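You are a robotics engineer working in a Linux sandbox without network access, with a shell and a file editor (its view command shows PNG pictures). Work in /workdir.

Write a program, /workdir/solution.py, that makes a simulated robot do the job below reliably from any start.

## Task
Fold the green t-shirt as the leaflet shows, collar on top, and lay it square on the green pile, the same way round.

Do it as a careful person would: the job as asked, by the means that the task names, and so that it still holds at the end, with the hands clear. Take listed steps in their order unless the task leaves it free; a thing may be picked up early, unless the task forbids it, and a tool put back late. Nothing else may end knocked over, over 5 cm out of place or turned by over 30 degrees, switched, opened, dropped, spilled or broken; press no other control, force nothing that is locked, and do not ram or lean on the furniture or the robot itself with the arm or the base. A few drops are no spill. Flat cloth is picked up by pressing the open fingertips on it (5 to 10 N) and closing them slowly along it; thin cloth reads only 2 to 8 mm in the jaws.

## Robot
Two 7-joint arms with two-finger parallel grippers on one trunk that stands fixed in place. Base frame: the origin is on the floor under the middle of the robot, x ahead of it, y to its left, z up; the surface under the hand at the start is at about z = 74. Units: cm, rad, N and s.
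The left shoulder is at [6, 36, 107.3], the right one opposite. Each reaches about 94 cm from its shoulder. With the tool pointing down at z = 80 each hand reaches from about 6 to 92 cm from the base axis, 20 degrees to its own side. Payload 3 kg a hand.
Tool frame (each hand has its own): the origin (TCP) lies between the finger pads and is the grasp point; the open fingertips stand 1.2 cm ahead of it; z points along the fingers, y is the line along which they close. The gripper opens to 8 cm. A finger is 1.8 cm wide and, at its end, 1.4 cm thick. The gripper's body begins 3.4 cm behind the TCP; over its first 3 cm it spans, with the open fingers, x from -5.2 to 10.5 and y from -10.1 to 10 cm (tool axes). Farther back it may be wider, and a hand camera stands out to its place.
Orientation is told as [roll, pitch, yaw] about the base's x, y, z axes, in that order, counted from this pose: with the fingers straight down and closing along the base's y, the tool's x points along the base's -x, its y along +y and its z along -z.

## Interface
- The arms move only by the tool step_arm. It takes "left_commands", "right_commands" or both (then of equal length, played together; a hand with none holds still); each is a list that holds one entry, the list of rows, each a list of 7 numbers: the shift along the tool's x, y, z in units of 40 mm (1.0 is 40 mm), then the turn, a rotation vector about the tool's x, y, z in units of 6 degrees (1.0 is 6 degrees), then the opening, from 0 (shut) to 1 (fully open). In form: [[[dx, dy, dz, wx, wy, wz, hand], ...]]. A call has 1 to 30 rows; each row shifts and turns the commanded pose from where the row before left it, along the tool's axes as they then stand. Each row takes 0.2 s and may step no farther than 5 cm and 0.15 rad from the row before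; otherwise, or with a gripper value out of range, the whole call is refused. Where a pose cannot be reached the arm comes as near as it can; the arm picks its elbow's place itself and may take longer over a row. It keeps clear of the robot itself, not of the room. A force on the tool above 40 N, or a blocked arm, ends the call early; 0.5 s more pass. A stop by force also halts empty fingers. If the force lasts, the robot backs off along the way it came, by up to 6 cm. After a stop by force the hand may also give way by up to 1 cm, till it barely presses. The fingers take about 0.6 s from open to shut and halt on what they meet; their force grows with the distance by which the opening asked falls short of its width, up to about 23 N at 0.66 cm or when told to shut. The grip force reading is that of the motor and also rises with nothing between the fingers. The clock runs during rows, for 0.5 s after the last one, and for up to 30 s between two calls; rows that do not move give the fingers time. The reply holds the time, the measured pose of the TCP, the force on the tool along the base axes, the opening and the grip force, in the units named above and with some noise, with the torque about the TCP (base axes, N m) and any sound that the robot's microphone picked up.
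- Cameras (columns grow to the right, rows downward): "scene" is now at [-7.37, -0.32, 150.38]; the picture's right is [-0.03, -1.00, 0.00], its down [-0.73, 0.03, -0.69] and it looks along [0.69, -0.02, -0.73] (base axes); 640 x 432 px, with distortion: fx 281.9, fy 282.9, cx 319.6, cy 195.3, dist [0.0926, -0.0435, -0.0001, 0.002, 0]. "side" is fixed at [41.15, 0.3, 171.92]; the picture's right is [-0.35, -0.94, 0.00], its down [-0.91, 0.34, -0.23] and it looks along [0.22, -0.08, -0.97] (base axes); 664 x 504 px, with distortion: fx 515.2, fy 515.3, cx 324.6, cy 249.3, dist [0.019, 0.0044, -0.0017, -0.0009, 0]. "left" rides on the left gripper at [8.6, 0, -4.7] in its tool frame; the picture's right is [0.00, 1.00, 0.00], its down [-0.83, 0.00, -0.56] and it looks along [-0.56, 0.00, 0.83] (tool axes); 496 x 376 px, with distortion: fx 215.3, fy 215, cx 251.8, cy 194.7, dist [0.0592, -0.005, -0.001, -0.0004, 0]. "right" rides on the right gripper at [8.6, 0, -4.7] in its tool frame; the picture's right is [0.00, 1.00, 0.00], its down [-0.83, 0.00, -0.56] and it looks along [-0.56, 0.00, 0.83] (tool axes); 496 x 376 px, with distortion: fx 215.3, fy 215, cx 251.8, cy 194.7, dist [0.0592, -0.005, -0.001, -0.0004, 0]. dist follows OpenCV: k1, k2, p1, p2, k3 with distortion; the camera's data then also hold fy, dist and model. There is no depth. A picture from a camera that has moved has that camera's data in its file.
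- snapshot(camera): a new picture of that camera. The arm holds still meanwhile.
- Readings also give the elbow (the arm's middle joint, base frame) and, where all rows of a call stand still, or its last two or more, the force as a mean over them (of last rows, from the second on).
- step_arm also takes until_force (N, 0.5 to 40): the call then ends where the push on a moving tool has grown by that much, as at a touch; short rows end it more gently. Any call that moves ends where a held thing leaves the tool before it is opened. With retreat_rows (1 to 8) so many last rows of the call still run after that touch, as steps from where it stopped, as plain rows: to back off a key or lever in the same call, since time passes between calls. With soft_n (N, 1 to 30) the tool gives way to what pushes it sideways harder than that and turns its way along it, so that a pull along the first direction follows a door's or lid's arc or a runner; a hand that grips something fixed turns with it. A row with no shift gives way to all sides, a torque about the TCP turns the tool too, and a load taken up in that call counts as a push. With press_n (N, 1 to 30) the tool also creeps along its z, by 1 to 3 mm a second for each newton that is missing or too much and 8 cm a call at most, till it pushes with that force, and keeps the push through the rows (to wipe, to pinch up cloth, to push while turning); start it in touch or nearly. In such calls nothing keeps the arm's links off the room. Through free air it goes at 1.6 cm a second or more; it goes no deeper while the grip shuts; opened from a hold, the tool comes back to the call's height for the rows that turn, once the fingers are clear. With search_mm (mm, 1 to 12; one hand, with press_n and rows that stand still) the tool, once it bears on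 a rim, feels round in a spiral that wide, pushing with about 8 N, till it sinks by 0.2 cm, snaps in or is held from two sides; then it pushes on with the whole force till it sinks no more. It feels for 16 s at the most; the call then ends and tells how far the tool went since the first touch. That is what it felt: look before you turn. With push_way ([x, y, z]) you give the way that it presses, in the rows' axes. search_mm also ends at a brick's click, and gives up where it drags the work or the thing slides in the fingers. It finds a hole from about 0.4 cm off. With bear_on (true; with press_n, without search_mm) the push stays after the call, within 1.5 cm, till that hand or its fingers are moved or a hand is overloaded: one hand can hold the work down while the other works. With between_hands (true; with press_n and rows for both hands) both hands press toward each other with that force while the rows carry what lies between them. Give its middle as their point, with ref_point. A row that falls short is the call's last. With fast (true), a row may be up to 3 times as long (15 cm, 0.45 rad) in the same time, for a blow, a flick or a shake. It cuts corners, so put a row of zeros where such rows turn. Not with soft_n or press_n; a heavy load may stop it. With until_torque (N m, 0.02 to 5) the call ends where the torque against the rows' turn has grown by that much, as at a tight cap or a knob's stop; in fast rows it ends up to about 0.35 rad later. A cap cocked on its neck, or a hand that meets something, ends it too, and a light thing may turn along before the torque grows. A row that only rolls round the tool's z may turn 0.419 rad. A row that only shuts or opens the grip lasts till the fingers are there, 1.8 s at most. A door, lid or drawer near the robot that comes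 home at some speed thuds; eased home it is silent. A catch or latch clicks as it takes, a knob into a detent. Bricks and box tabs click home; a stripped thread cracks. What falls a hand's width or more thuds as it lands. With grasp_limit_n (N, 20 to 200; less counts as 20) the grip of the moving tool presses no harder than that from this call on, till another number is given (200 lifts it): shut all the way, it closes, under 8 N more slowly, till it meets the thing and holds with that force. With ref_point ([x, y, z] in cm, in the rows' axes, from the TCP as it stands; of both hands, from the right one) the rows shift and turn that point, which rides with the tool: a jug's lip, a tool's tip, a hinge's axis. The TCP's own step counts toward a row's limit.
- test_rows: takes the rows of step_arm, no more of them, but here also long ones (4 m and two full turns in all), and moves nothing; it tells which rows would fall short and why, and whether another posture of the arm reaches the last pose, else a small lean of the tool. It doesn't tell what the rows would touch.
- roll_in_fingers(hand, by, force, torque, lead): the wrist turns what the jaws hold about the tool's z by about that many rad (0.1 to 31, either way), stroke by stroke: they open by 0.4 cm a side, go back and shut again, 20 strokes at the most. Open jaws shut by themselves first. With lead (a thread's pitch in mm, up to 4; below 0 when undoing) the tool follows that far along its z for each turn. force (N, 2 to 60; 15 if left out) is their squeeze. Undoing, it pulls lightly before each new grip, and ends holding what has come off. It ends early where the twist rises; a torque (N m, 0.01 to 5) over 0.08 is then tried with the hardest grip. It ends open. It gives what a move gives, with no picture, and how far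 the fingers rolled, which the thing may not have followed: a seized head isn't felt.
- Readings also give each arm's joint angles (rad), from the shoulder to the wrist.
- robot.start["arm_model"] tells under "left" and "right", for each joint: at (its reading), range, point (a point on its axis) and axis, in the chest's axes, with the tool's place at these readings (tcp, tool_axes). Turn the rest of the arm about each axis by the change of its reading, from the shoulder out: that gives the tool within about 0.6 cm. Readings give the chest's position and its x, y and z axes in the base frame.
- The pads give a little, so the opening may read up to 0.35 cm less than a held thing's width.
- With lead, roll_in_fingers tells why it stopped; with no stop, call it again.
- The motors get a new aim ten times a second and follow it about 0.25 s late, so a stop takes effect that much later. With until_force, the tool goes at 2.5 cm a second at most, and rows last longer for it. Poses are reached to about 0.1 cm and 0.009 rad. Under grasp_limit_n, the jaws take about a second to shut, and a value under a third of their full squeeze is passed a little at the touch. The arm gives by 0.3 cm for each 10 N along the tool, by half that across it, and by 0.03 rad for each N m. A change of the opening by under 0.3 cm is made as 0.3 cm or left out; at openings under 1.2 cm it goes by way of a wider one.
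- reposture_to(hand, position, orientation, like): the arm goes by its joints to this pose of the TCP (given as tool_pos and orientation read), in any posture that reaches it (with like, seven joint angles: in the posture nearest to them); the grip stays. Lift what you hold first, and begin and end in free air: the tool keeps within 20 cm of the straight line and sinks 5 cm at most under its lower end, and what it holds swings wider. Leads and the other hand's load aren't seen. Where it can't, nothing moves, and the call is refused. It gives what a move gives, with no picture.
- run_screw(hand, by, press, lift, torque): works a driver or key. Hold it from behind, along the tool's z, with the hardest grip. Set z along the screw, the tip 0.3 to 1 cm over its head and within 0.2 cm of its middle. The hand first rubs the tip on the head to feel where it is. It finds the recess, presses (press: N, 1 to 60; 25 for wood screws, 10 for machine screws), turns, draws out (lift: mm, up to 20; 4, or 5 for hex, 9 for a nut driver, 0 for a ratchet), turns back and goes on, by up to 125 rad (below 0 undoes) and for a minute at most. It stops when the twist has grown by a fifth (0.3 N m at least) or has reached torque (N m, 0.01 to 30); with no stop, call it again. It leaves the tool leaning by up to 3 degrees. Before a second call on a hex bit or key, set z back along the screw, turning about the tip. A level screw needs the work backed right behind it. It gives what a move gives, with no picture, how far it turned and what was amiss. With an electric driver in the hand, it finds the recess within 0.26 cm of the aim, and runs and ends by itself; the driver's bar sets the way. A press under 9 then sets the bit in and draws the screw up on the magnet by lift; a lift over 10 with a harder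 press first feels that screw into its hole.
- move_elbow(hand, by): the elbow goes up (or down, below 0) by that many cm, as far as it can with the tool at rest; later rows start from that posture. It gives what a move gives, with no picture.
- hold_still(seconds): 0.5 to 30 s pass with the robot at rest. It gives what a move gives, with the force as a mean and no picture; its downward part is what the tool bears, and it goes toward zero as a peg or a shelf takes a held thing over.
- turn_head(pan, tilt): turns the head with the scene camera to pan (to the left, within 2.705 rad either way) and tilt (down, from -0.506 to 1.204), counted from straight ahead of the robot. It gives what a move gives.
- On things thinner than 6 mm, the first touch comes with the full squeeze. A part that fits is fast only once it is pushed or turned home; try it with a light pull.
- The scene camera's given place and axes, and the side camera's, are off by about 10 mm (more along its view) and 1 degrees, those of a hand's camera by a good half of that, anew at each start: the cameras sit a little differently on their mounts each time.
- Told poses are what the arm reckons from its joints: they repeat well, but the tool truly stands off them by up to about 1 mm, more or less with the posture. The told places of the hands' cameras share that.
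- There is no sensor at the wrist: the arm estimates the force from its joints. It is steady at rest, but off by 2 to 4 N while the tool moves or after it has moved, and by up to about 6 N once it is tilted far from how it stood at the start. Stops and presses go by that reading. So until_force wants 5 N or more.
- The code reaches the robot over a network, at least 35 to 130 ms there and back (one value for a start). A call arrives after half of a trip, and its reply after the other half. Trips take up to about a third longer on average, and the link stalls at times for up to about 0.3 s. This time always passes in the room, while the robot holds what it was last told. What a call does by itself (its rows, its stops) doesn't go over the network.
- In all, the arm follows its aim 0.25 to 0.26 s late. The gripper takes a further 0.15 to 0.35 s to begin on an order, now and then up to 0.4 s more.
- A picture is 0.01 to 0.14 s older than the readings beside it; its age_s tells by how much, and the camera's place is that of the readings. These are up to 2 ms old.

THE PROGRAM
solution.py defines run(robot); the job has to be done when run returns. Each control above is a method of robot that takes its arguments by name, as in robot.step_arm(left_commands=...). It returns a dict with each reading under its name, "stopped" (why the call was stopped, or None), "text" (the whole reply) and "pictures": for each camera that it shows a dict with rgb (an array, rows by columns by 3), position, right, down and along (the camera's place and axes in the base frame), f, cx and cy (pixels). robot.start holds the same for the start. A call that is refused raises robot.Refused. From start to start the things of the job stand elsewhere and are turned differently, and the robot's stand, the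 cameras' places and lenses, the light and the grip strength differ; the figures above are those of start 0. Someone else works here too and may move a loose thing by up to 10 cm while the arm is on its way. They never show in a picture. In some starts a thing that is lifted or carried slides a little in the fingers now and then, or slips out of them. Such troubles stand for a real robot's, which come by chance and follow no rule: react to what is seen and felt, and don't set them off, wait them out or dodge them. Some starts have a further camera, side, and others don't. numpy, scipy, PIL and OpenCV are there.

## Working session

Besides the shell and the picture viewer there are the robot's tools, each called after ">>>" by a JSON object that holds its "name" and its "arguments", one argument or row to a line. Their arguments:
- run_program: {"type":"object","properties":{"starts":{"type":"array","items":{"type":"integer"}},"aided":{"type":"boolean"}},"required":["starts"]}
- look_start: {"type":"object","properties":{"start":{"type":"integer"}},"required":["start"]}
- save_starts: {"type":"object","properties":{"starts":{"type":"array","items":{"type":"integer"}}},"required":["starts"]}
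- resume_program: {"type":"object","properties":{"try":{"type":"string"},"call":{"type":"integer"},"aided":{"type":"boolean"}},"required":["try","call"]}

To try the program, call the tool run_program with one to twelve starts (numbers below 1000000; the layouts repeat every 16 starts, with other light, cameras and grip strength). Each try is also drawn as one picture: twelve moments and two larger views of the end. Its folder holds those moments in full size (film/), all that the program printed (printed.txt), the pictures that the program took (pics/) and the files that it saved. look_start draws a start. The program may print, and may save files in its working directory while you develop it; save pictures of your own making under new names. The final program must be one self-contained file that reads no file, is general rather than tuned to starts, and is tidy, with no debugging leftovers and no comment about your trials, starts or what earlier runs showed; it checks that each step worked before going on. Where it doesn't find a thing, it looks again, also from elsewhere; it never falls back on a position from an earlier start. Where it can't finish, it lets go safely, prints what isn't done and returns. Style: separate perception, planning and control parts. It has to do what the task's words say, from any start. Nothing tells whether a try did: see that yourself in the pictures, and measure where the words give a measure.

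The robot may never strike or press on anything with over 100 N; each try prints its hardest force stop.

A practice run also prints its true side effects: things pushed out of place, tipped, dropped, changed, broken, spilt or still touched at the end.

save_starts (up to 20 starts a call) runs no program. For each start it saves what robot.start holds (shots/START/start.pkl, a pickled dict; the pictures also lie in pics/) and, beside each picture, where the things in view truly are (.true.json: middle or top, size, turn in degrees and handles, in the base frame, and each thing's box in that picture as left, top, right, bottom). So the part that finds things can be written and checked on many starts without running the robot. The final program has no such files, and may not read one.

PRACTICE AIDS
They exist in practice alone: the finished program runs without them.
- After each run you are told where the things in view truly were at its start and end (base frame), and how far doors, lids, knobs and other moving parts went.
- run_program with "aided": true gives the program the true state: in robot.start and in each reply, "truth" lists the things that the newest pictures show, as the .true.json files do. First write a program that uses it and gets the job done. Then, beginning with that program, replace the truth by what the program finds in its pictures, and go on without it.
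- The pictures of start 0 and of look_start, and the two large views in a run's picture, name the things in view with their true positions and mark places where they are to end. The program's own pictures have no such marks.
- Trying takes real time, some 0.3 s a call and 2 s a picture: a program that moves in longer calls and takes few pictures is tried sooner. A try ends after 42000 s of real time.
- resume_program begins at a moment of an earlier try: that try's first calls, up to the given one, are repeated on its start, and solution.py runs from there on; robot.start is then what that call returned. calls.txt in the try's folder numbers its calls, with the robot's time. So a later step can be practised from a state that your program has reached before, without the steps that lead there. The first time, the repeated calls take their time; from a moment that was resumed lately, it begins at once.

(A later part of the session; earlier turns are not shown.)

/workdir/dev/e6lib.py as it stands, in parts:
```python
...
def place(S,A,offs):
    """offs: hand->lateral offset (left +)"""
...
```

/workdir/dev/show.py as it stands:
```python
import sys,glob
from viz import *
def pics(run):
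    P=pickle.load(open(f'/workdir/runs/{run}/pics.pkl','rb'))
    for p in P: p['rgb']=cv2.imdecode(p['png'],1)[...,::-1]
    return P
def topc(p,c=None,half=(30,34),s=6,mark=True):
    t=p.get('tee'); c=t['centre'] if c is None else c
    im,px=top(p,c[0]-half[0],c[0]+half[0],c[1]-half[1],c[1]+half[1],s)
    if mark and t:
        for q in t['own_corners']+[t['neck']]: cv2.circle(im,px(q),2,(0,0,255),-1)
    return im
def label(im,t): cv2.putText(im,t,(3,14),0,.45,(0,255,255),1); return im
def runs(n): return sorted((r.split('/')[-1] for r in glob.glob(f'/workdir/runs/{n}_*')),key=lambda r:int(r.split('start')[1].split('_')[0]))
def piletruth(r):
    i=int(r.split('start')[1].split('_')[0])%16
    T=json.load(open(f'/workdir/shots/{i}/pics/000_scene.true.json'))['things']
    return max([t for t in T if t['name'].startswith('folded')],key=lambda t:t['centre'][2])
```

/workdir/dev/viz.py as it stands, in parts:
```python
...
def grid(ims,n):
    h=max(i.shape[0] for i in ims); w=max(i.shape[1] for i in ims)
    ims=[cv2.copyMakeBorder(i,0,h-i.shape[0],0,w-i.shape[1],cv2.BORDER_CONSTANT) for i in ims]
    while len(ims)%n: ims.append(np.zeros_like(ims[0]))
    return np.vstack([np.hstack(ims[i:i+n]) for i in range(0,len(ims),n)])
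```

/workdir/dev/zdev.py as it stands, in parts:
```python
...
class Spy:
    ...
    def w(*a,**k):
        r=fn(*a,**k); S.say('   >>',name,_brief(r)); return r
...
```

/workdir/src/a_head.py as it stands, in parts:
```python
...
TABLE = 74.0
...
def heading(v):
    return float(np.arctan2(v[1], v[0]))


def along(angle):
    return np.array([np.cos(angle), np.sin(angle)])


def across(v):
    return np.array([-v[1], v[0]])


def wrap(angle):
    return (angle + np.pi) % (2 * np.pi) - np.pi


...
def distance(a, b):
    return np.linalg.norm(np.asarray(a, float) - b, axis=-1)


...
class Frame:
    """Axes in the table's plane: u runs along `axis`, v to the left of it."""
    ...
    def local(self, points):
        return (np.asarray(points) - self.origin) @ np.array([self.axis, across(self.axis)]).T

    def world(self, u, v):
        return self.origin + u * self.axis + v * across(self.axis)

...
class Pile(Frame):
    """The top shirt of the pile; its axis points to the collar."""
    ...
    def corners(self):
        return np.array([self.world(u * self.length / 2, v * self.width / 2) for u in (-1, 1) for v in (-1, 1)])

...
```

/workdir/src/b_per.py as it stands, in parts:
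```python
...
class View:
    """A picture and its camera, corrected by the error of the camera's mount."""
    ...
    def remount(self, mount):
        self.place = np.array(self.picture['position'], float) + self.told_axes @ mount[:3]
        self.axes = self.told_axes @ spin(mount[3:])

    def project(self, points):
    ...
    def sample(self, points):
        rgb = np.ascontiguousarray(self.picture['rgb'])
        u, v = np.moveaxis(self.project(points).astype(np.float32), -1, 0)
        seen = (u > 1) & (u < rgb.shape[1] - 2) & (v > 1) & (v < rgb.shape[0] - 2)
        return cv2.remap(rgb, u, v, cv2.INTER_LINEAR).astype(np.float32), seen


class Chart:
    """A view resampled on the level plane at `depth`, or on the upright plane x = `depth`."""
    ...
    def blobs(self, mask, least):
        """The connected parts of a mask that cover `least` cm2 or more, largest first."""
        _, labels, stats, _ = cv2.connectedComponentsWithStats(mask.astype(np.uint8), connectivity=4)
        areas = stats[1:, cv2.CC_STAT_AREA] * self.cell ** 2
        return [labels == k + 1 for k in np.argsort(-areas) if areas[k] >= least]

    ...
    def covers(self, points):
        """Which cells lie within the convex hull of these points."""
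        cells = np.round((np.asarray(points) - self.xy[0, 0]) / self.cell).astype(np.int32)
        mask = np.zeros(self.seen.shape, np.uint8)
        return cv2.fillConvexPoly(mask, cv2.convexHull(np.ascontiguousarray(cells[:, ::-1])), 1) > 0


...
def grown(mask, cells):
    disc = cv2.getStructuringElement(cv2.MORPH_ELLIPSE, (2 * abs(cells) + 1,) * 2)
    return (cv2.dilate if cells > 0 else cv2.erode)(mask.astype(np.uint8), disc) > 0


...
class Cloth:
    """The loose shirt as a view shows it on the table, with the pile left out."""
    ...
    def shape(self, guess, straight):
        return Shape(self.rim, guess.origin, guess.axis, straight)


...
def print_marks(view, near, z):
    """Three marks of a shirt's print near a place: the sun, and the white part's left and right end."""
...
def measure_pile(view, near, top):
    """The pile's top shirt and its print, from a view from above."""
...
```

View /tmp/a.png

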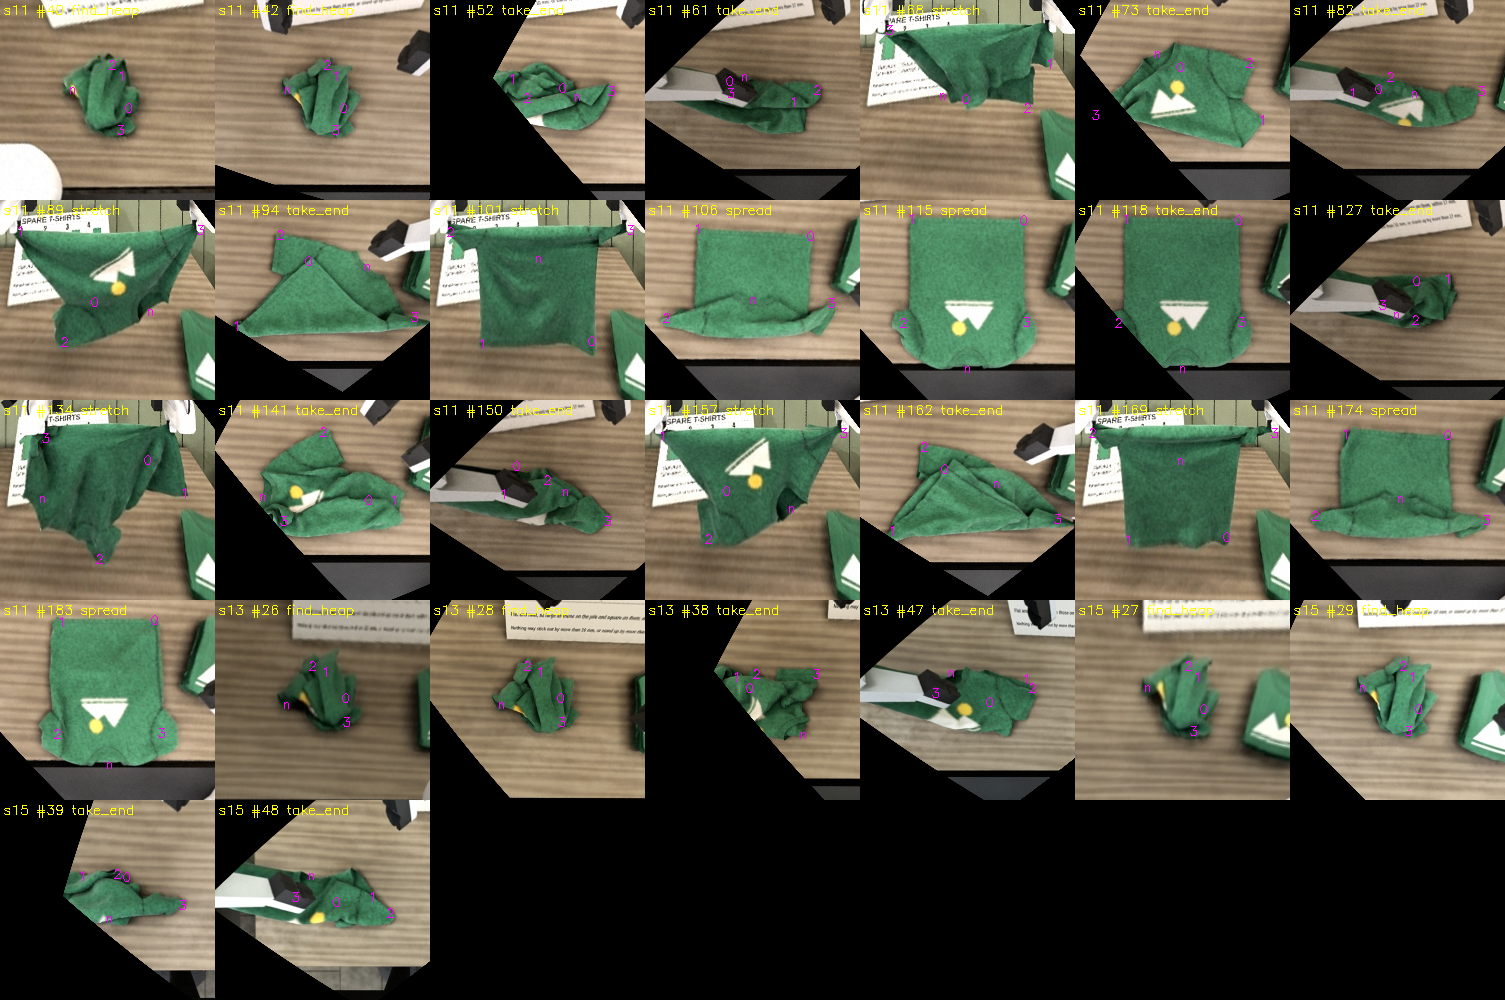

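```bash
cd /workdir/runs; for s in 2 6; do grep "feel_top" 020_start$s/log.txt | sed 's/ q\[[^]]*\]//g' | cut -c1-200; done; echo; for r in 016_* 020_*; do grep -h "\[.*stretch\]  L" $r/log.txt | awk 'NR%2==0' | python3 -c "
import sys,re
o=[]
for l in sys.stdin:
    m=re.findall(r'[LR]\[([^]]*)\] F\[([^]]*)\] w(\S+)',l); y=[float(k[0].split(',')[1]) for k in m]
    o.append(f\"{y[0]-y[1]:.0f}{'f' if 'as much' in l else 'X' if 'left the' in l else ''}/{-float(m[0][1].split(',')[1]):.0f}N/{m[0][2]},{m[1][2]}\")
print('$r'[:3],'$r'[9:],' '.join(o))"; done; grep -B3 -A1 "left the tool" 020_start1[35]/log.txt | sed 's/ q\[[^]]*\]//g' | cut -c1-210;  sed -n 8,30p 020_start12/log.txt | sed 's/ F\[[^]]*\] w[0-9.]*//g' | cut -c1-230
```

```text
#3 20s clk6.0 [survey/feel_top]  R[41.1,-4.0,83.0] F[0.5,0.0,1.2] w1.98
#4 38s clk10.8 [survey/feel_top]  R[41.1,-4.0,79.0] F[0.0,-0.9,4.4] w1.98 STOP stopped in row 21 (right hand): the force on the tool passed its limit at 40 N (the readings are from after th
#5 46s clk12.1 [survey/feel_top]  R[41.1,-3.9,94.0] F[0.3,0.5,-0.6] w1.98
   >> feel_top 77.77
#3 13s clk3.7 [survey/feel_top]  R[48.8,-36.3,83.0] F[-0.9,-0.1,1.7] w2.03
#4 28s clk8.1 [survey/feel_top]  R[48.8,-36.3,79.2] F[1.1,0.2,2.6] w2.03 STOP stopped in row 19 (right hand): the force on the tool changed by as much as was asked; the commanded pose now 
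#5 36s clk10.1 [survey/feel_top]  R[48.8,-36.3,94.0] F[0.3,2.6,2.0] w2.03
   >> feel_top 78.01

016 0 52f/3N/0.36,0.34
016 1 54f/2N/0.34,0.23 56/2N/0.3,0.27 56/4N/0.3,0.34 47f/4N/0.34,0.27 50f/3N/0.34,0.38 55X/0N/0.0,0.23
016 10 46f/3N/0.32,0.42 49f/2N/0.32,0.29 48f/3N/0.32,0.38 49f/3N/0.23,0.36 49f/3N/0.23,0.29 44f/-1N/0.23,0.38 47f/2N/0.38,0.38
016 11 48f/3N/0.33,0.37
016 13 49f/4N/0.25,0.23
016 14 48f/2N/0.31,0.34
016 2 51f/4N/0.32,0.35 54f/4N/0.29,0.29 54f/2N/0.29,0.26 47f/4N/0.32,0.26 45f/4N/0.32,0.45 45f/4N/0.32,0.35 47f/5N/0.35,0.42 49f/4N/0.32,0.29 46f/4N/0.32,0.26
016 3 
016 4 49f/-0N/0.36,0.4
016 5 54f/3N/0.3,0.26 56f/3N/0.3,0.3 53f/2N/0.3,0.4 49f/3N/0.26,0.33 54f/2N/0.26,0.36 52f/3N/0.33,0.4 53f/1N/0.33,0.26 53f/2N/0.33,0.53 55f/3N/0.4,0.36
016 7 50f/4N/0.3,0.4
016 8 53f/6N/0.35,0.27 52f/4N/0.35,0.27 53f/5N/0.35,0.31 55X/2N/0.31,0.0
020 1 46f/3N/0.27,0.38
020 11 46f/4N/0.33,0.44 50/1N/0.26,0.33 50/2N/0.26,0.33 35f/3N/0.48,0.26 50/2N/0.41,0.33 50/2N/0.33,0.33
020 12 
020 13 47X/-0N/0.0,0.47
020 15 50X/-0N/0.31,0.0
020 2 48f/3N/0.35,0.38
020 3 45f/2N/0.43,0.35 50/2N/0.31,0.31 49f/4N/0.31,0.27 47f/3N/0.35,0.35
020 5 50/1N/0.33,0.26 49f/3N/0.33,0.26
020 6 50/4N/0.42,0.35
020 7 47f/1N/0.62,0.23 49f/2N/0.6,0.25
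020 8 45f/4N/0.31,0.62 48f/5N/0.31,0.31
020 9 50f/6N/0.34,0.32
020_start13/log.txt-#50 1888s clk82.8 [spread/hang_by_sleeves/take_end/pinch_by_touch]  R[36.8,-4.4,75.7] F[1.4,-0.2,3.4] w0.47
020_start13/log.txt-#51 1922s clk84.0 [spread/hang_by_sleeves/take_end/pinch_by_touch]  R[36.7,-4.4,80.6] F[-0.8,-0.3,-0.4] w0.47
020_start13/log.txt-#52 1973s clk85.9 [spread/hang_by_sleeves/stretch]  L[42.1,14.2,117.9] F[-0.7,-0.1,0.1] w0.49 R[42.0,-14.0,117.9] F[-0.3,1.2,-0.5] w0.47
020_start13/log.txt:#53 2085s clk90.2 [spread/hang_by_sleeves/stretch]  L[42.2,23.8,117.9] F[-0.2,0.4,-0.3] w0.0 R[42.0,-23.6,117.9] F[-1.3,0.5,0.6] w0.47 STOP stopped in row 20 (left hand): the held thing left
020_start13/log.txt-   !! TROUBLE the cloth is not between the fingers
--
020_start15/log.txt-#51 1819s clk80.4 [spread/hang_by_sleeves/take_end/pinch_by_touch]  R[44.1,-0.4,75.5] F[-0.9,-1.7,2.1] w0.48
020_start15/log.txt-#52 1854s clk81.6 [spread/hang_by_sleeves/take_end/pinch_by_touch]  R[44.1,-0.4,80.4] F[-0.8,-0.8,-1.1] w0.46
020_start15/log.txt-#53 1914s clk83.6 [spread/hang_by_sleeves/stretch]  L[50.0,20.1,117.8] F[-0.3,-0.1,0.7] w0.31 R[50.1,-8.0,118.0] F[-0.1,-1.0,-0.5] w0.46
020_start15/log.txt:#54 2054s clk88.7 [spread/hang_by_sleeves/stretch]  L[50.0,31.1,117.8] F[-0.2,0.5,0.7] w0.31 R[50.1,-18.9,118.0] F[0.0,-0.4,-0.3] w0.0 STOP stopped in row 22 (right hand): the held thing lef
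020_start15/log.txt-   !! TROUBLE the cloth is not between the fingers
#7 snap scene [survey/find_pile] pic1
#8 51s clk14.2 [survey/fly]  R[62.5,-26.9,106.1] q[0.0,0.1,0.1,1.9,0.3,1.2,1.2]
#9 snap right [survey] pic2
#10 61s clk17.1 [survey/fly]  R[42.6,-46.9,106.0] q[-0.0,-0.4,-0.2,2.4,-0.1,1.3,-0.2]
#11 snap right [survey] pic3
#12 70s clk19.8 [survey/fly]  R[42.5,-17.0,106.0] q[0.4,-0.3,0.1,2.3,-0.0,1.3,-0.3]
#13 snap right [survey] pic4
#14 80s clk22.6 [survey/fly]  R[72.6,-46.8,106.0] q[-0.0,0.5,-0.2,1.4,0.3,1.4,-2.2]
#15 snap right [survey] pic5
#16 91s clk25.3 [survey/fly]  L[42.4,-16.9,106.1] q[0.5,0.4,0.5,1.6,0.1,1.2,1.3] R[42.0,-54.0,108.0] q[-0.1,-0.5,-0.3,2.5,-0.2,1.1,-0.1]
#17 snap left [survey] pic6
#18 98s clk27.2 [survey/fly]  L[33.0,-36.0,106.2] q[0.9,0.7,0.5,1.2,-0.5,1.2,1.1]
      TEXT ['left hand out of reach, approached as far as the arm can: row 5 (row 5: the arm would meet the other arm; short by 1.0 cm and 0.052 rad)']
#19 REFUSED reposture_to [survey/fly] it found no way there; nothing moved
survey: it found no way there; nothing moved
#20 104s clk28.9 [set_down/let_go]  L[33.0,-36.0,106.2] q[0.9,0.7,0.5,1.2,-0.5,1.2,1.1] R[42.0,-54.0,108.0] q[-0.1,-0.5,-0.3,2.5,-0.2,1.1,-0.1]
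#21 112s clk30.8 [set_down/let_go]  L[33.0,-36.0,110.3] q[0.9,0.7,0.5,1.1,-0.5,1.3,1.1] R[42.0,-54.1,114.7] q[-0.1,-0.5,-0.3,2.4,-0.1,1.3,-0.1]
      TEXT ['left hand out of reach, approached as far as the arm can: row 2 (row 2: the arm would meet the other arm; short by 2.7 cm and 0.0 rad)']
#22 121s clk33.5 [set_down/clear_hands/fly]  L[41.7,54.0,107.6] q[-0.1,-0.5,-0.3,2.5,-0.1,1.1,-0.1] R[42.0,-53.9,108.0] q[-0.1,-0.5,-0.3,2.5,-0.1,1.1,-0.1]
#23 snap scene [survey/find_pile] pic7
#24 129s clk35.6 [survey/feel_top]  R[48.5,-31.7,83.0] q[0.1,0.2,-0.0,2.6,0.0,0.3,-0.0]
#25 148s clk40.4 [survey/feel_top]  R[48.6,-31.8,79.1] q[0.1,0.3,-0.0,2.6,0.0,0.2,-0.0] STOP stopped in row 21 (right hand): the force on the tool changed by as much as was asked; the commanded pose now 
#26 159s clk42.3 [survey/feel_top]  R[48.6,-31.8,94.0] q[0.1,-0.1,-0.0,2.6,-0.0,0.7,0.0]
```

```bash
cd /workdir/dev; python3 vp.py 020 2,5,6,7,8,9 'take_end|stretch|spread left' 9 .36
```

```text
(no output)
```

View /tmp/a.png

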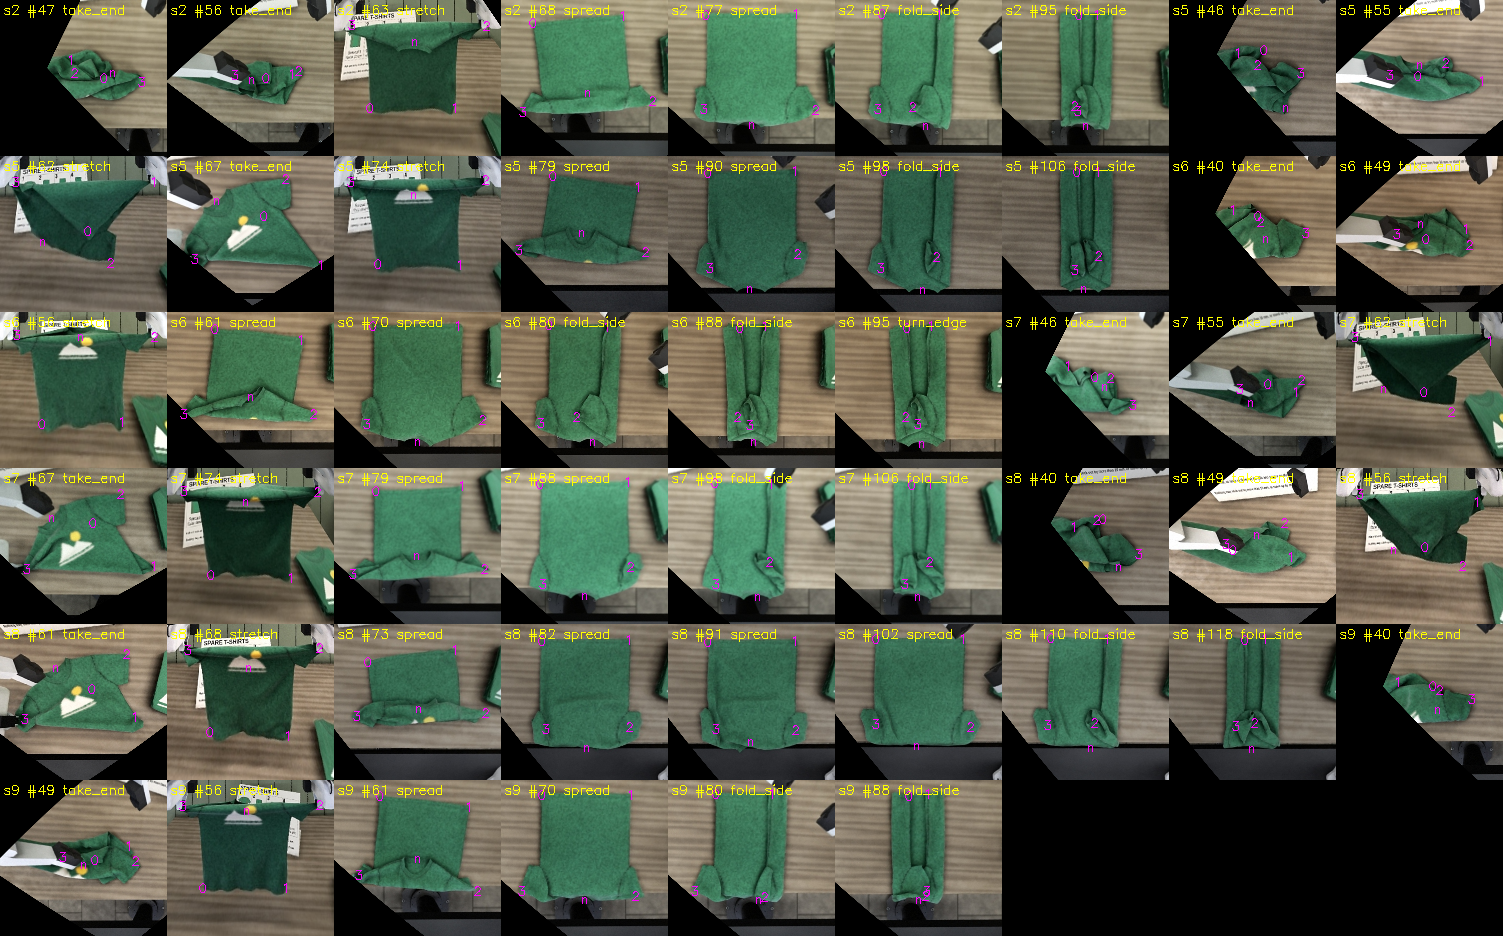

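```bash
cd /workdir/dev; cat > fs.py <<'EOF'
"""fs.py RUN -> final stacks in the pile's true frame (top view at the shirt's height) with the pile's outline"""
import sys
from show import *
exec(''.join(open(f'../src/{f}.py').read() for f in('a_head','b_per','c_plan')))
ims=[];raw=[]
for r in runs(sys.argv[1]):
    P=pics(r); p=P[-1]; t=p['tee']
    if t is None or t['centre'][2]<78.3: continue
    pl=max([x for x in p['truth'] if x['name'].startswith('folded')],key=lambda x:x['centre'][2])
    F=Frame(pl['centre'][:2],along(np.radians(pl['yaw']+90))); v=View(p,p['cam'],p['mount']); c=.09
    u,w=np.meshgrid(np.arange(16,-16,-c),np.arange(14,-14,-c),indexing='ij')
    pts=F.origin+u[...,None]*F.axis+w[...,None]*across(F.axis)
    im=np.ascontiguousarray(np.clip(v.sample(np.insert(pts,2,79.3,axis=-1))[0][...,::-1]*1.25,0,255).astype(np.uint8)); px=lambda q:(int((14-q[1])/c),int((16-q[0])/c))
    cv2.rectangle(im,px((11.45,9.45)),px((-11.45,-9.45)),(0,0,255),1)
    for q in t['corners']+[t['neck']]: cv2.circle(im,px(F.local(q[:2])),3,(255,0,255),-1)
    ims.append(label(im,f"s{r.split('start')[1]} top {t['top_z']-78.2:.1f}"))
cv2.imwrite('/tmp/a.png',grid(ims,int(sys.argv[2]) if len(sys.argv)>2 else 5))
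print({k:v for k,v in t.items()} if t else '', pl)
EOF
python3 fs.py 020 3
```

```text
{'name': 'green t-shirt', 'centre': [49.6, 19.7, 76.7], 'corners': [[56.9, 35.5, 74.5], [38.0, 20.7, 74.3], [50.2, 10.6, 75.0], [59.1, 19.2, 75.4]], 'top_z': 83.8, 'own_corners': [[50.2, 10.6, 75.0], [56.9, 35.5, 74.5], [45.3, 27.0, 74.1], [50.9, 14.6, 80.6]], 'lies_open': 0.23, 'neck': [51.2, 17.3, 76.3]} {'name': 'folded green t-shirt', 'centre': [48.4, -38.2, 77.1], 'size': [18.9, 22.9, 2.1], 'yaw': -106.0, 'tilt': 0, 'foot_top_z': [76.1, 78.2]}
```

View /tmp/a.png

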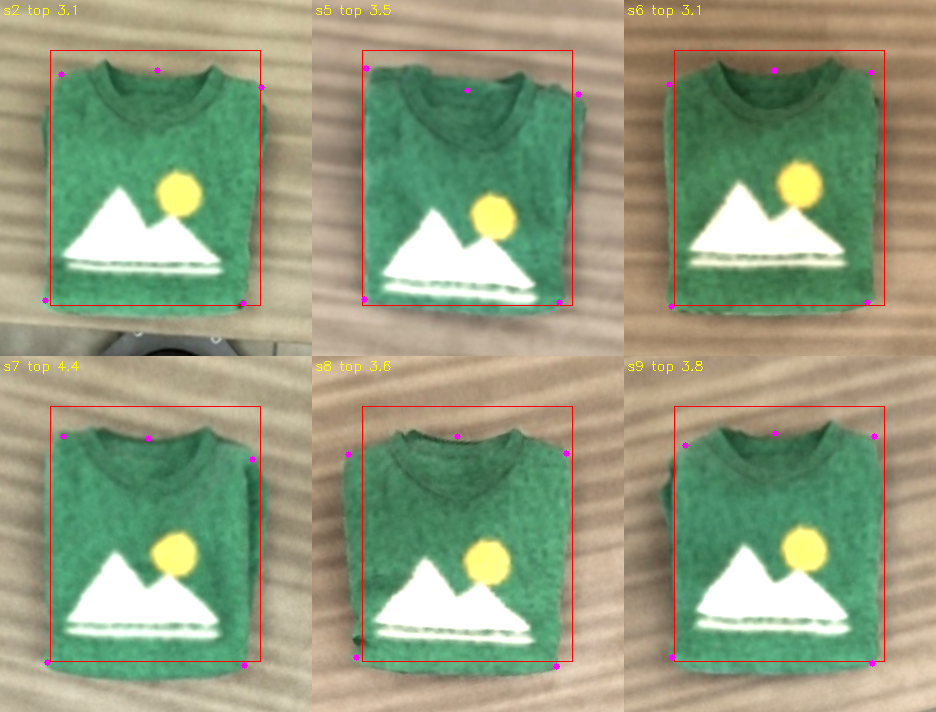

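```bash
cd /workdir/dev; cat > t10.py <<'EOF'
"""hang features against the truth"""
import sys
from show import *
exec(''.join(open(f'../src/{f}.py').read() for f in('a_head','b_per','c_plan')))
for n in sys.argv[1:]:
  for r in runs(n):
    for p in pics(r):
        if not p['tag'].endswith('stretch'): continue
        rd=p['reading']; L,R=np.array(rd['left_tool_pos']),np.array(rd['right_tool_pos']); t=p['tee']; C=np.array(t['own_corners'])
        lab=''.join(f'{np.argmin(d)}' if d.min()<6 else '?' for d in (distance(C,L),distance(C,R)))
        v=View(p,'scene',p['mount'])
        chart = Chart(v, (R[1], TABLE + 3), (L[1], L[2] - 3), (L[0] + R[0]) / 2, 0.4, True, 0.13)
        pl=max([x for x in p['truth'] if x['name'].startswith('folded')],key=lambda x:x['centre'][2]); P=Pile(pl['centre'][:2],along(np.radians(pl['yaw']+90)),25,21)
        q=np.concatenate([np.insert(P.corners(),2,z,axis=1) for z in(74,78.2)]); x=(L[0]+R[0])/2
        sh=(v.place+(q-v.place)*((x-v.place[0])/(q[:,0]-v.place[0]))[:,None])[:,1:]
        g=grown(grown(chart.green,1),-1)&~chart.covers(sh)
        held=[b for b in chart.blobs(g,100) if b[:,-8:].any()]
        if not held: print(r,lab,'none'); continue
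        d=np.where(held[0],L[2]-chart.xy[...,1],0).max(1); D=np.percentile(d,95); s=np.linspace(-.5,.5,len(d))
        print(r[:3],r[9:].rjust(2),lab,f'span {L[1]-R[1]:.0f} drop {D:.0f} level {(d>D-5).sum()*.4:.0f} low {s[d>=D].mean():+.2f} c1 {(s*d).sum()/d.sum():+.2f} c2 {(s*d**2).sum()/(d**2).sum():+.2f} c3 {(s*d**3).sum()/(d**3).sum():+.2f}')
EOF
python3 t10.py 016 020 | sort -k3,3 -s | awk '{print}' | cut -c1-100
```

```text
016  1 13 span 50 drop 27 level 23 low +0.22 c1 +0.03 c2 +0.04 c3 +0.06
016  5 13 span 54 drop 28 level 20 low +0.22 c1 +0.02 c2 +0.04 c3 +0.06
016  5 13 span 55 drop 25 level 23 low +0.22 c1 +0.00 c2 +0.02 c3 +0.04
016 10 13 span 49 drop 20 level 23 low +0.14 c1 +0.04 c2 +0.08 c3 +0.10
016 10 13 span 49 drop 21 level 24 low +0.21 c1 +0.06 c2 +0.09 c3 +0.11
016 10 13 span 44 drop 24 level 24 low +0.15 c1 +0.07 c2 +0.10 c3 +0.12
016  1 1? span 47 drop 23 level 26 low +0.18 c1 +0.01 c2 +0.02 c3 +0.03
016  2 1? span 47 drop 22 level 22 low +0.24 c1 -0.01 c2 -0.02 c3 -0.02
016  2 1? span 45 drop 24 level 22 low +0.22 c1 -0.02 c2 -0.02 c3 -0.02
016  2 1? span 45 drop 23 level 25 low +0.24 c1 -0.03 c2 -0.03 c3 -0.03
016  5 1? span 49 drop 23 level 12 low +0.15 c1 +0.02 c2 +0.05 c3 +0.08
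016  1 31 span 54 drop 27 level 24 low -0.15 c1 +0.04 c2 +0.03 c3 +0.01
016  1 31 span 56 drop 27 level 24 low -0.20 c1 +0.02 c2 +0.00 c3 -0.02
016  1 31 span 56 drop 28 level 24 low -0.22 c1 +0.00 c2 -0.01 c3 -0.03
016  2 31 span 54 drop 29 level 23 low -0.14 c1 +0.03 c2 +0.02 c3 +0.01
016  2 31 span 55 drop 29 level 24 low -0.21 c1 +0.03 c2 +0.02 c3 +0.00
016  5 31 span 54 drop 27 level 19 low -0.18 c1 +0.04 c2 +0.02 c3 -0.00
016  5 31 span 56 drop 27 level 24 low -0.14 c1 +0.05 c2 +0.03 c3 +0.02
016  5 31 span 53 drop 28 level 20 low -0.17 c1 +0.04 c2 +0.03 c3 +0.01
016  5 31 span 52 drop 25 level 24 low -0.15 c1 +0.02 c2 +0.01 c3 -0.00
016  5 31 span 53 drop 27 level 22 low -0.18 c1 +0.04 c2 +0.02 c3 +0.01
016  5 31 span 53 drop 27 level 24 low -0.18 c1 +0.04 c2 +0.03 c3 +0.01
016  8 31 span 53 drop 25 level 24 low -0.11 c1 +0.03 c2 +0.02 c3 +0.01
016  8 31 span 52 drop 27 level 22 low -0.17 c1 +0.03 c2 +0.02 c3 +0.00
016  8 31 span 53 drop 27 level 20 low -0.16 c1 +0.04 c2 +0.02 c3 +0.01
016 10 31 span 46 drop 22 level 25 low -0.28 c1 -0.06 c2 -0.09 c3 -0.11
016 10 31 span 49 drop 23 level 22 low -0.28 c1 -0.03 c2 -0.05 c3 -0.07
016  0 32 span 52 drop 34 level 30 low -0.25 c1 +0.00 c2 +0.00 c3 +0.00
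016  2 32 span 51 drop 17 level 22 low -0.06 c1 -0.03 c2 -0.07 c3 -0.09
016  4 32 span 49 drop 36 level 30 low -0.26 c1 -0.00 c2 -0.00 c3 -0.01
016  7 32 span 50 drop 33 level 30 low -0.02 c1 +0.02 c2 +0.02 c3 +0.02
016 10 32 span 47 drop 32 level 30 low -0.19 c1 +0.04 c2 +0.05 c3 +0.05
016 11 32 span 48 drop 32 level 31 low -0.08 c1 +0.03 c2 +0.02 c3 +0.02
016 10 3? span 48 drop 22 level 26 low -0.22 c1 -0.05 c2 -0.08 c3 -0.10
016  2 ?1 span 47 drop 24 level 10 low -0.08 c1 -0.01 c2 -0.03 c3 -0.04
016  2 ?1 span 49 drop 24 level 11 low -0.07 c1 +0.02 c2 +0.00 c3 -0.02
016  2 ?1 span 46 drop 25 level 13 low -0.07 c1 -0.02 c2 -0.03 c3 -0.04Traceback (most recent call last):
  File "/workdir/dev/t10.py", line 13, in <module>
    pl=max([x for x in p['truth'] if x['name'].startswith('folded')],key=lambda x:x['centre'][2]); P=Pile(pl['centre'][:2],along(np.radians(pl['yaw']+90)),25,21)
ValueError: max() iterable argument is empty
```

```bash
cd /workdir/dev; cat > t11.py <<'EOF'
"""calibration with the height as an unknown; pile measure vs truth"""
import sys
from show import *
src=''.join(open(f'../src/{f}.py').read() for f in('a_head','b_per','c_plan')); exec(src)
def calib2(views, near, top0):
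    cameras = sorted({view.camera for view in views})
    scale = np.concatenate([np.repeat([1.0, 0.017] if c == 'scene' else [0.55, 0.01], 3) for c in cameras])
    found = [(view, print_marks(view, near, top0)) for view in views]
    found = [(view, marks) for view, marks in found if marks is not None]
    pixels = [view.project(np.insert(marks, 2, top0, axis=1)) for view, marks in found]
    mounts=lambda x: dict(zip(cameras, (x[7:] * scale).reshape(-1, 6)))
    def misfit(x):
        marks, errors, mount = np.insert(x[:6].reshape(3, 2), 2, x[6], axis=1), [x[7:]], mounts(x)
        for (view, _), seen in zip(found, pixels):
            view.remount(mount[view.camera]); error = view.project(marks) - seen
            errors += [error.mean(0) / 0.5, (error - error.mean(0)).ravel() / 0.35]
        return np.concatenate(errors)
    first = np.r_[np.median([marks for _, marks in found], 0).ravel(), top0, np.zeros(len(scale))]
    x=least_squares(misfit, first, loss='soft_l1', f_scale=2.0, max_nfev=15).x
    return mounts(x),x[6],len(found)
for n in sys.argv[1:]:
  for r in runs(n):
    P=[p for p in pics(r) if p['tag'].startswith('survey')]
    if len(P)!=11: continue
    pl=piletruth(r); F=Frame(pl['centre'][:2],along(np.radians(pl['yaw']+90)))
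    near=F.world(-2,0); V=[View(p,p['cam']) for p in P[1:10]]
    m,top,k=calib2(V,near,78); o=f'{r[:3]} {r[9:]:>2} n{k} top {top:.2f}'
    for mm,tt in((m,top),(P[10]['mount'] is not None and {'right':P[10]['mount']},78.0)):
        try: pile,_=measure_pile(View(P[10],'right',mm['right']),near,tt); o+=f' | {F.local(pile.origin).round(2)} a{np.degrees(wrap(heading(pile.axis)-heading(F.axis))):.1f} {pile.length:.1f}x{pile.width:.1f}'
        except Trouble as e: o+=str(e)
    print(o)
EOF
python3 t11.py 016 020
```

```text
016  0 n9 top 77.70 | [-0.09  0.08] a0.0 21.8x17.9 | [-0.17  0.08] a0.0 21.7x17.7
016  1 n9 top 77.66 | [0.05 0.06] a0.4 21.9x17.9 | [0.09 0.08] a0.4 21.9x18.0
016  2 n8 top 77.62 | [-0.13  0.14] a-0.5 21.9x18.1 | [-0.15  0.1 ] a-0.5 21.8x17.9
016  4 n9 top 77.84 | [-0.04 -0.07] a-0.1 21.8x18.2 | [-0.07 -0.13] a-0.2 21.7x18.1
016  5 n8 top 78.19 | [-0.12 -0.07] a-0.3 21.8x17.9 | [-0.03 -0.06] a-0.3 21.9x18.0
016  7 n9 top 78.11 | [-0.03  0.03] a-0.6 21.8x17.9 | [-0.2   0.01] a-0.6 21.6x17.8
016  8 n9 top 77.95 | [-0.29  0.21] a-0.4 21.7x17.9 | [-0.29  0.21] a-0.4 21.7x17.8
016 10 n9 top 77.83 | [-0.07  0.23] a-0.2 21.8x17.8 | [0.13 0.16] a-0.5 21.8x17.8
016 11 n8 top 77.70 | [0. 0.] a-0.4 21.9x18.2 | [0.04 0.06] a-0.3 22.0x18.2
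016 13 n9 top 78.07 | [ 0.09 -0.11] a0.5 21.8x17.8 | [ 0.23 -0.16] a0.4 22.0x17.9
016 14 n8 top 77.88 | [-0.12 -0.03] a0.8 21.7x17.8 | [-0.14 -0.06] a0.6 21.7x17.8
020  1 n9 top 77.70 | [-0.01  0.06] a0.2 22.0x18.0 | [0.03 0.07] a0.3 21.9x18.0
020  2 n8 top 77.63 | [-0.16  0.11] a-0.4 21.9x18.1 | [-0.15  0.08] a-0.5 21.8x18.0
020  3 n9 top 78.18 | [-0.21  0.  ] a-1.0 21.8x18.1 | [-0.2  -0.01] a-1.0 21.9x18.1
020  5 n8 top 78.03 | [-0.09 -0.09] a-0.3 21.8x17.9 | [-0.17 -0.12] a-0.2 21.7x17.8
020  6 n9 top 78.20 | [-0.19  0.05] a0.0 21.6x17.8 | [-0.22  0.06] a-0.0 21.6x17.9
020  7 n9 top 78.03 | [-0.03  0.02] a-0.6 21.8x17.9 | [-0.07  0.01] a-0.7 21.8x17.9
020  8 n9 top 77.92 | [-0.29  0.2 ] a-0.3 21.7x17.9 | [-0.34  0.19] a-0.4 21.6x17.8
020  9 n8 top 77.43 | [-0.03 -0.07] a-0.6 21.9x17.9 | [-0.15 -0.  ] a-0.5 21.7x17.8
020 11 n7 top 77.22 | [0.01 0.05] a-0.3 21.9x18.2 | [0.04 0.12] a-0.1 22.0x18.3
020 13 n9 top 78.12 | [ 0.12 -0.13] a0.4 21.8x17.8 | [ 0.09 -0.09] a0.5 21.8x17.7
020 15 n9 top 78.42 | [-0.1   0.04] a0.4 21.9x17.9 | [-0.12  0.03] a0.4 21.9x17.9
```

```bash
cd /workdir/dev; python3 - <<'EOF'
s=open('t10.py').read()
s=s.replace("    for p in pics(r):\n        if not","    pl=None\n    for p in pics(r):\n        pl=max([x for x in p['truth'] if x['name'].startswith('folded') and x['centre'][2]>76] or [pl],key=lambda x:0)\n        if not").replace("pl=max([x for x in p['truth'] if x['name'].startswith('folded')],key=lambda x:x['centre'][2]); ","")
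open('t10.py','w').write(s)
EOF
python3 t10.py 020 | sort -k3,3 -s | cut -c1-100
cat > t12.py <<'EOF'
"""table-plane accuracy with and without the touch; packet frame vs truth"""
import sys
exec(open('t11.py').read().split('for n in sys')[0])
far=Frame((200,0),(1,0))
for n in sys.argv[1:]:
  for r in runs(n):
    A=pics(r); P=[p for p in A if p['tag'].startswith('survey')]
    if len(P)!=11: continue
    pl=piletruth(r); F=Frame(pl['centre'][:2],along(np.radians(pl['yaw']+90)))
    m,top,k=calib2([View(p,p['cam']) for p in P[1:10]],F.world(-2,0),78); o=f'{r[:3]} {r[9:]:>2} top {top:.1f}'
    sp=[p for p in A if p['tag'].endswith('spread/see_spread')][-1:]+[p for p in A if p['tag'].endswith('fold_hem/see_packet')][-1:]
    if len(sp)<2: continue
    for p in A:
        pl=max([x for x in p['truth'] if x['name'].startswith('folded') and x['centre'][2]>76] or [pl],key=lambda x:0)
        if p is sp[0]: break
    pile=Pile(pl['centre'][:2],along(np.radians(pl['yaw']+90)),22,18)
    p=sp[0]; C=np.array(p['tee']['own_corners'])[:2,:2]
    for mm in (m['left'],p['mount']):
        c=Cloth(View(p,'left',mm),(12,-35),(C[0,0]+5,45),pile,far,74.6); s=c.shape(Frame(C.mean(0),(-1,0)),(3,20)); o+=f' | {(s.origin-C.mean(0)).round(2)} w{s.width-distance(*C):+.2f}'
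    p=sp[1]; C=np.array(p['tee']['corners'])[:,:2]; C=C[np.argsort(-C[:,0])]
    for z in (74.6,75.5):
        c=Cloth(View(p,'left',p['mount']),(12,-35),(C[0,0]+8,45),pile,far,z); s=c.shape(Frame(C[:2].mean(0),(-1,0)),(2.5,13)); o+=f' || {(s.origin-C[:2].mean(0)).round(1)} w{s.width:.1f}/{distance(*C[:2]):.1f}'
    print(o)
EOF
python3 t12.py 016 020
```

```text
020 11 13 span 50 drop 33 level 18 low +0.22 c1 +0.01 c2 +0.03 c3 +0.05
020 11 13 span 50 drop 32 level 18 low +0.19 c1 +0.03 c2 +0.04 c3 +0.06
020  3 20 span 50 drop 30 level 20 low -0.19 c1 +0.04 c2 +0.03 c3 +0.01
020  3 23 span 49 drop 33 level 30 low +0.22 c1 +0.03 c2 +0.03 c3 +0.02
020 11 23 span 50 drop 34 level 32 low -0.29 c1 +0.02 c2 +0.00 c3 -0.00
020 11 23 span 50 drop 33 level 28 low +0.07 c1 +0.03 c2 +0.03 c3 +0.03
020  5 31 span 50 drop 29 level 23 low -0.13 c1 +0.05 c2 +0.04 c3 +0.03
020  7 31 span 47 drop 24 level 24 low -0.19 c1 -0.00 c2 -0.00 c3 -0.02
020  8 31 span 45 drop 26 level 24 low -0.24 c1 -0.04 c2 -0.07 c3 -0.09
020  2 32 span 49 drop 33 level 30 low +0.04 c1 +0.04 c2 +0.04 c3 +0.04
020  3 32 span 47 drop 34 level 29 low +0.30 c1 +0.03 c2 +0.02 c3 +0.02
020  5 32 span 49 drop 33 level 30 low +0.16 c1 +0.02 c2 +0.01 c3 +0.01
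020  6 32 span 50 drop 35 level 30 low +0.25 c1 +0.03 c2 +0.03 c3 +0.03
020  7 32 span 49 drop 31 level 29 low -0.25 c1 +0.02 c2 +0.01 c3 +0.01
020  8 32 span 48 drop 33 level 29 low +0.01 c1 +0.01 c2 +0.01 c3 +0.01
020  9 32 span 50 drop 33 level 30 low -0.20 c1 +0.03 c2 +0.04 c3 +0.03
020  1 3? span 46 drop 23 level 20 low -0.03 c1 -0.06 c2 -0.09 c3 -0.10
020  3 3? span 45 drop 25 level 15 low -0.04 c1 -0.12 c2 -0.14 c3 -0.15
020 11 3? span 46 drop 22 level 24 low -0.02 c1 -0.06 c2 -0.08 c3 -0.10
020 11 3? span 35 drop 37 level 8 low +0.03 c1 +0.05 c2 +0.08 c3 +0.10
016  0 top 77.7 | [ 0.28 -0.8 ] w-0.38 | [ 0.28 -0.79] w-0.39 || [1.2 0.1] w17.8/17.3 || [0.7 0.4] w17.3/17.3
016  4 top 77.8 | [ 0.51 -0.15] w-0.22 | [ 0.47 -0.12] w-0.21 || [ 1.2 -0.8] w18.4/17.4 || [ 0.8 -0.6] w17.9/17.4
016  7 top 78.1 | [ 0.8  -0.89] w+0.17 | [ 0.54 -0.67] w-0.17 || [ 1.3 -0.3] w18.2/17.3 || [ 0.9 -0.1] w17.6/17.3
016 10 top 77.8 | [ 1.07 -1.1 ] w-0.47 | [ 1.24 -1.09] w-0.31 || [1.7 0.1] w18.0/17.1 || [1.1 0.2] w17.5/17.1
016 11 top 77.7 | [ 0.27 -0.48] w-0.59 | [ 0.66 -0.66] w-0.21 || [ 0.9 -0.5] w17.9/17.3 || [ 0.5 -0.3] w17.5/17.3
016 14 top 77.9 | [ 0.09 -0.12] w-1.43 | [ 0.28 -0.24] w-1.25 || [ 1.5 -0.2] w17.8/17.1 || [ 0.9 -0.1] w17.3/17.1
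020  2 top 77.6 | [ 0.3  -0.55] w-0.35 | [ 0.36 -0.56] w-0.34 || [ 1.1 -0.5] w19.0/18.4 || [ 0.7 -0.2] w18.5/18.4
020  5 top 78.0 | [ 0.71 -0.67] w+0.21 | [ 0.5  -0.71] w-0.01 || [ 0.6 -0.5] w18.9/18.5 || [ 0.2 -0.3] w18.4/18.5
020  6 top 78.2 | [ 0.6  -1.19] w+0.82 | [ 0.46 -1.18] w+0.75 || [ 1.4 -0.9] w19.6/18.8 || [ 1.  -0.6] w19.0/18.8
020  7 top 78.0 | [ 0.22 -0.37] w-0.62 | [ 0.14 -0.4 ] w-0.70 || [ 1.1 -0.6] w19.2/18.3 || [ 0.7 -0.4] w18.7/18.3
020  8 top 77.9 | [ 0.4  -0.67] w+0.42 | [ 0.32 -0.66] w+0.35 || [ 0.5 -0.1] w19.3/18.6 || [0.1 0.1] w18.8/18.6
020  9 top 77.4 | [ 0.26 -0.03] w-0.80 | [ 0.53 -0.08] w-0.64 || [ 1.  -0.4] w18.8/18.8 || [ 0.6 -0.2] w18.4/18.8
```

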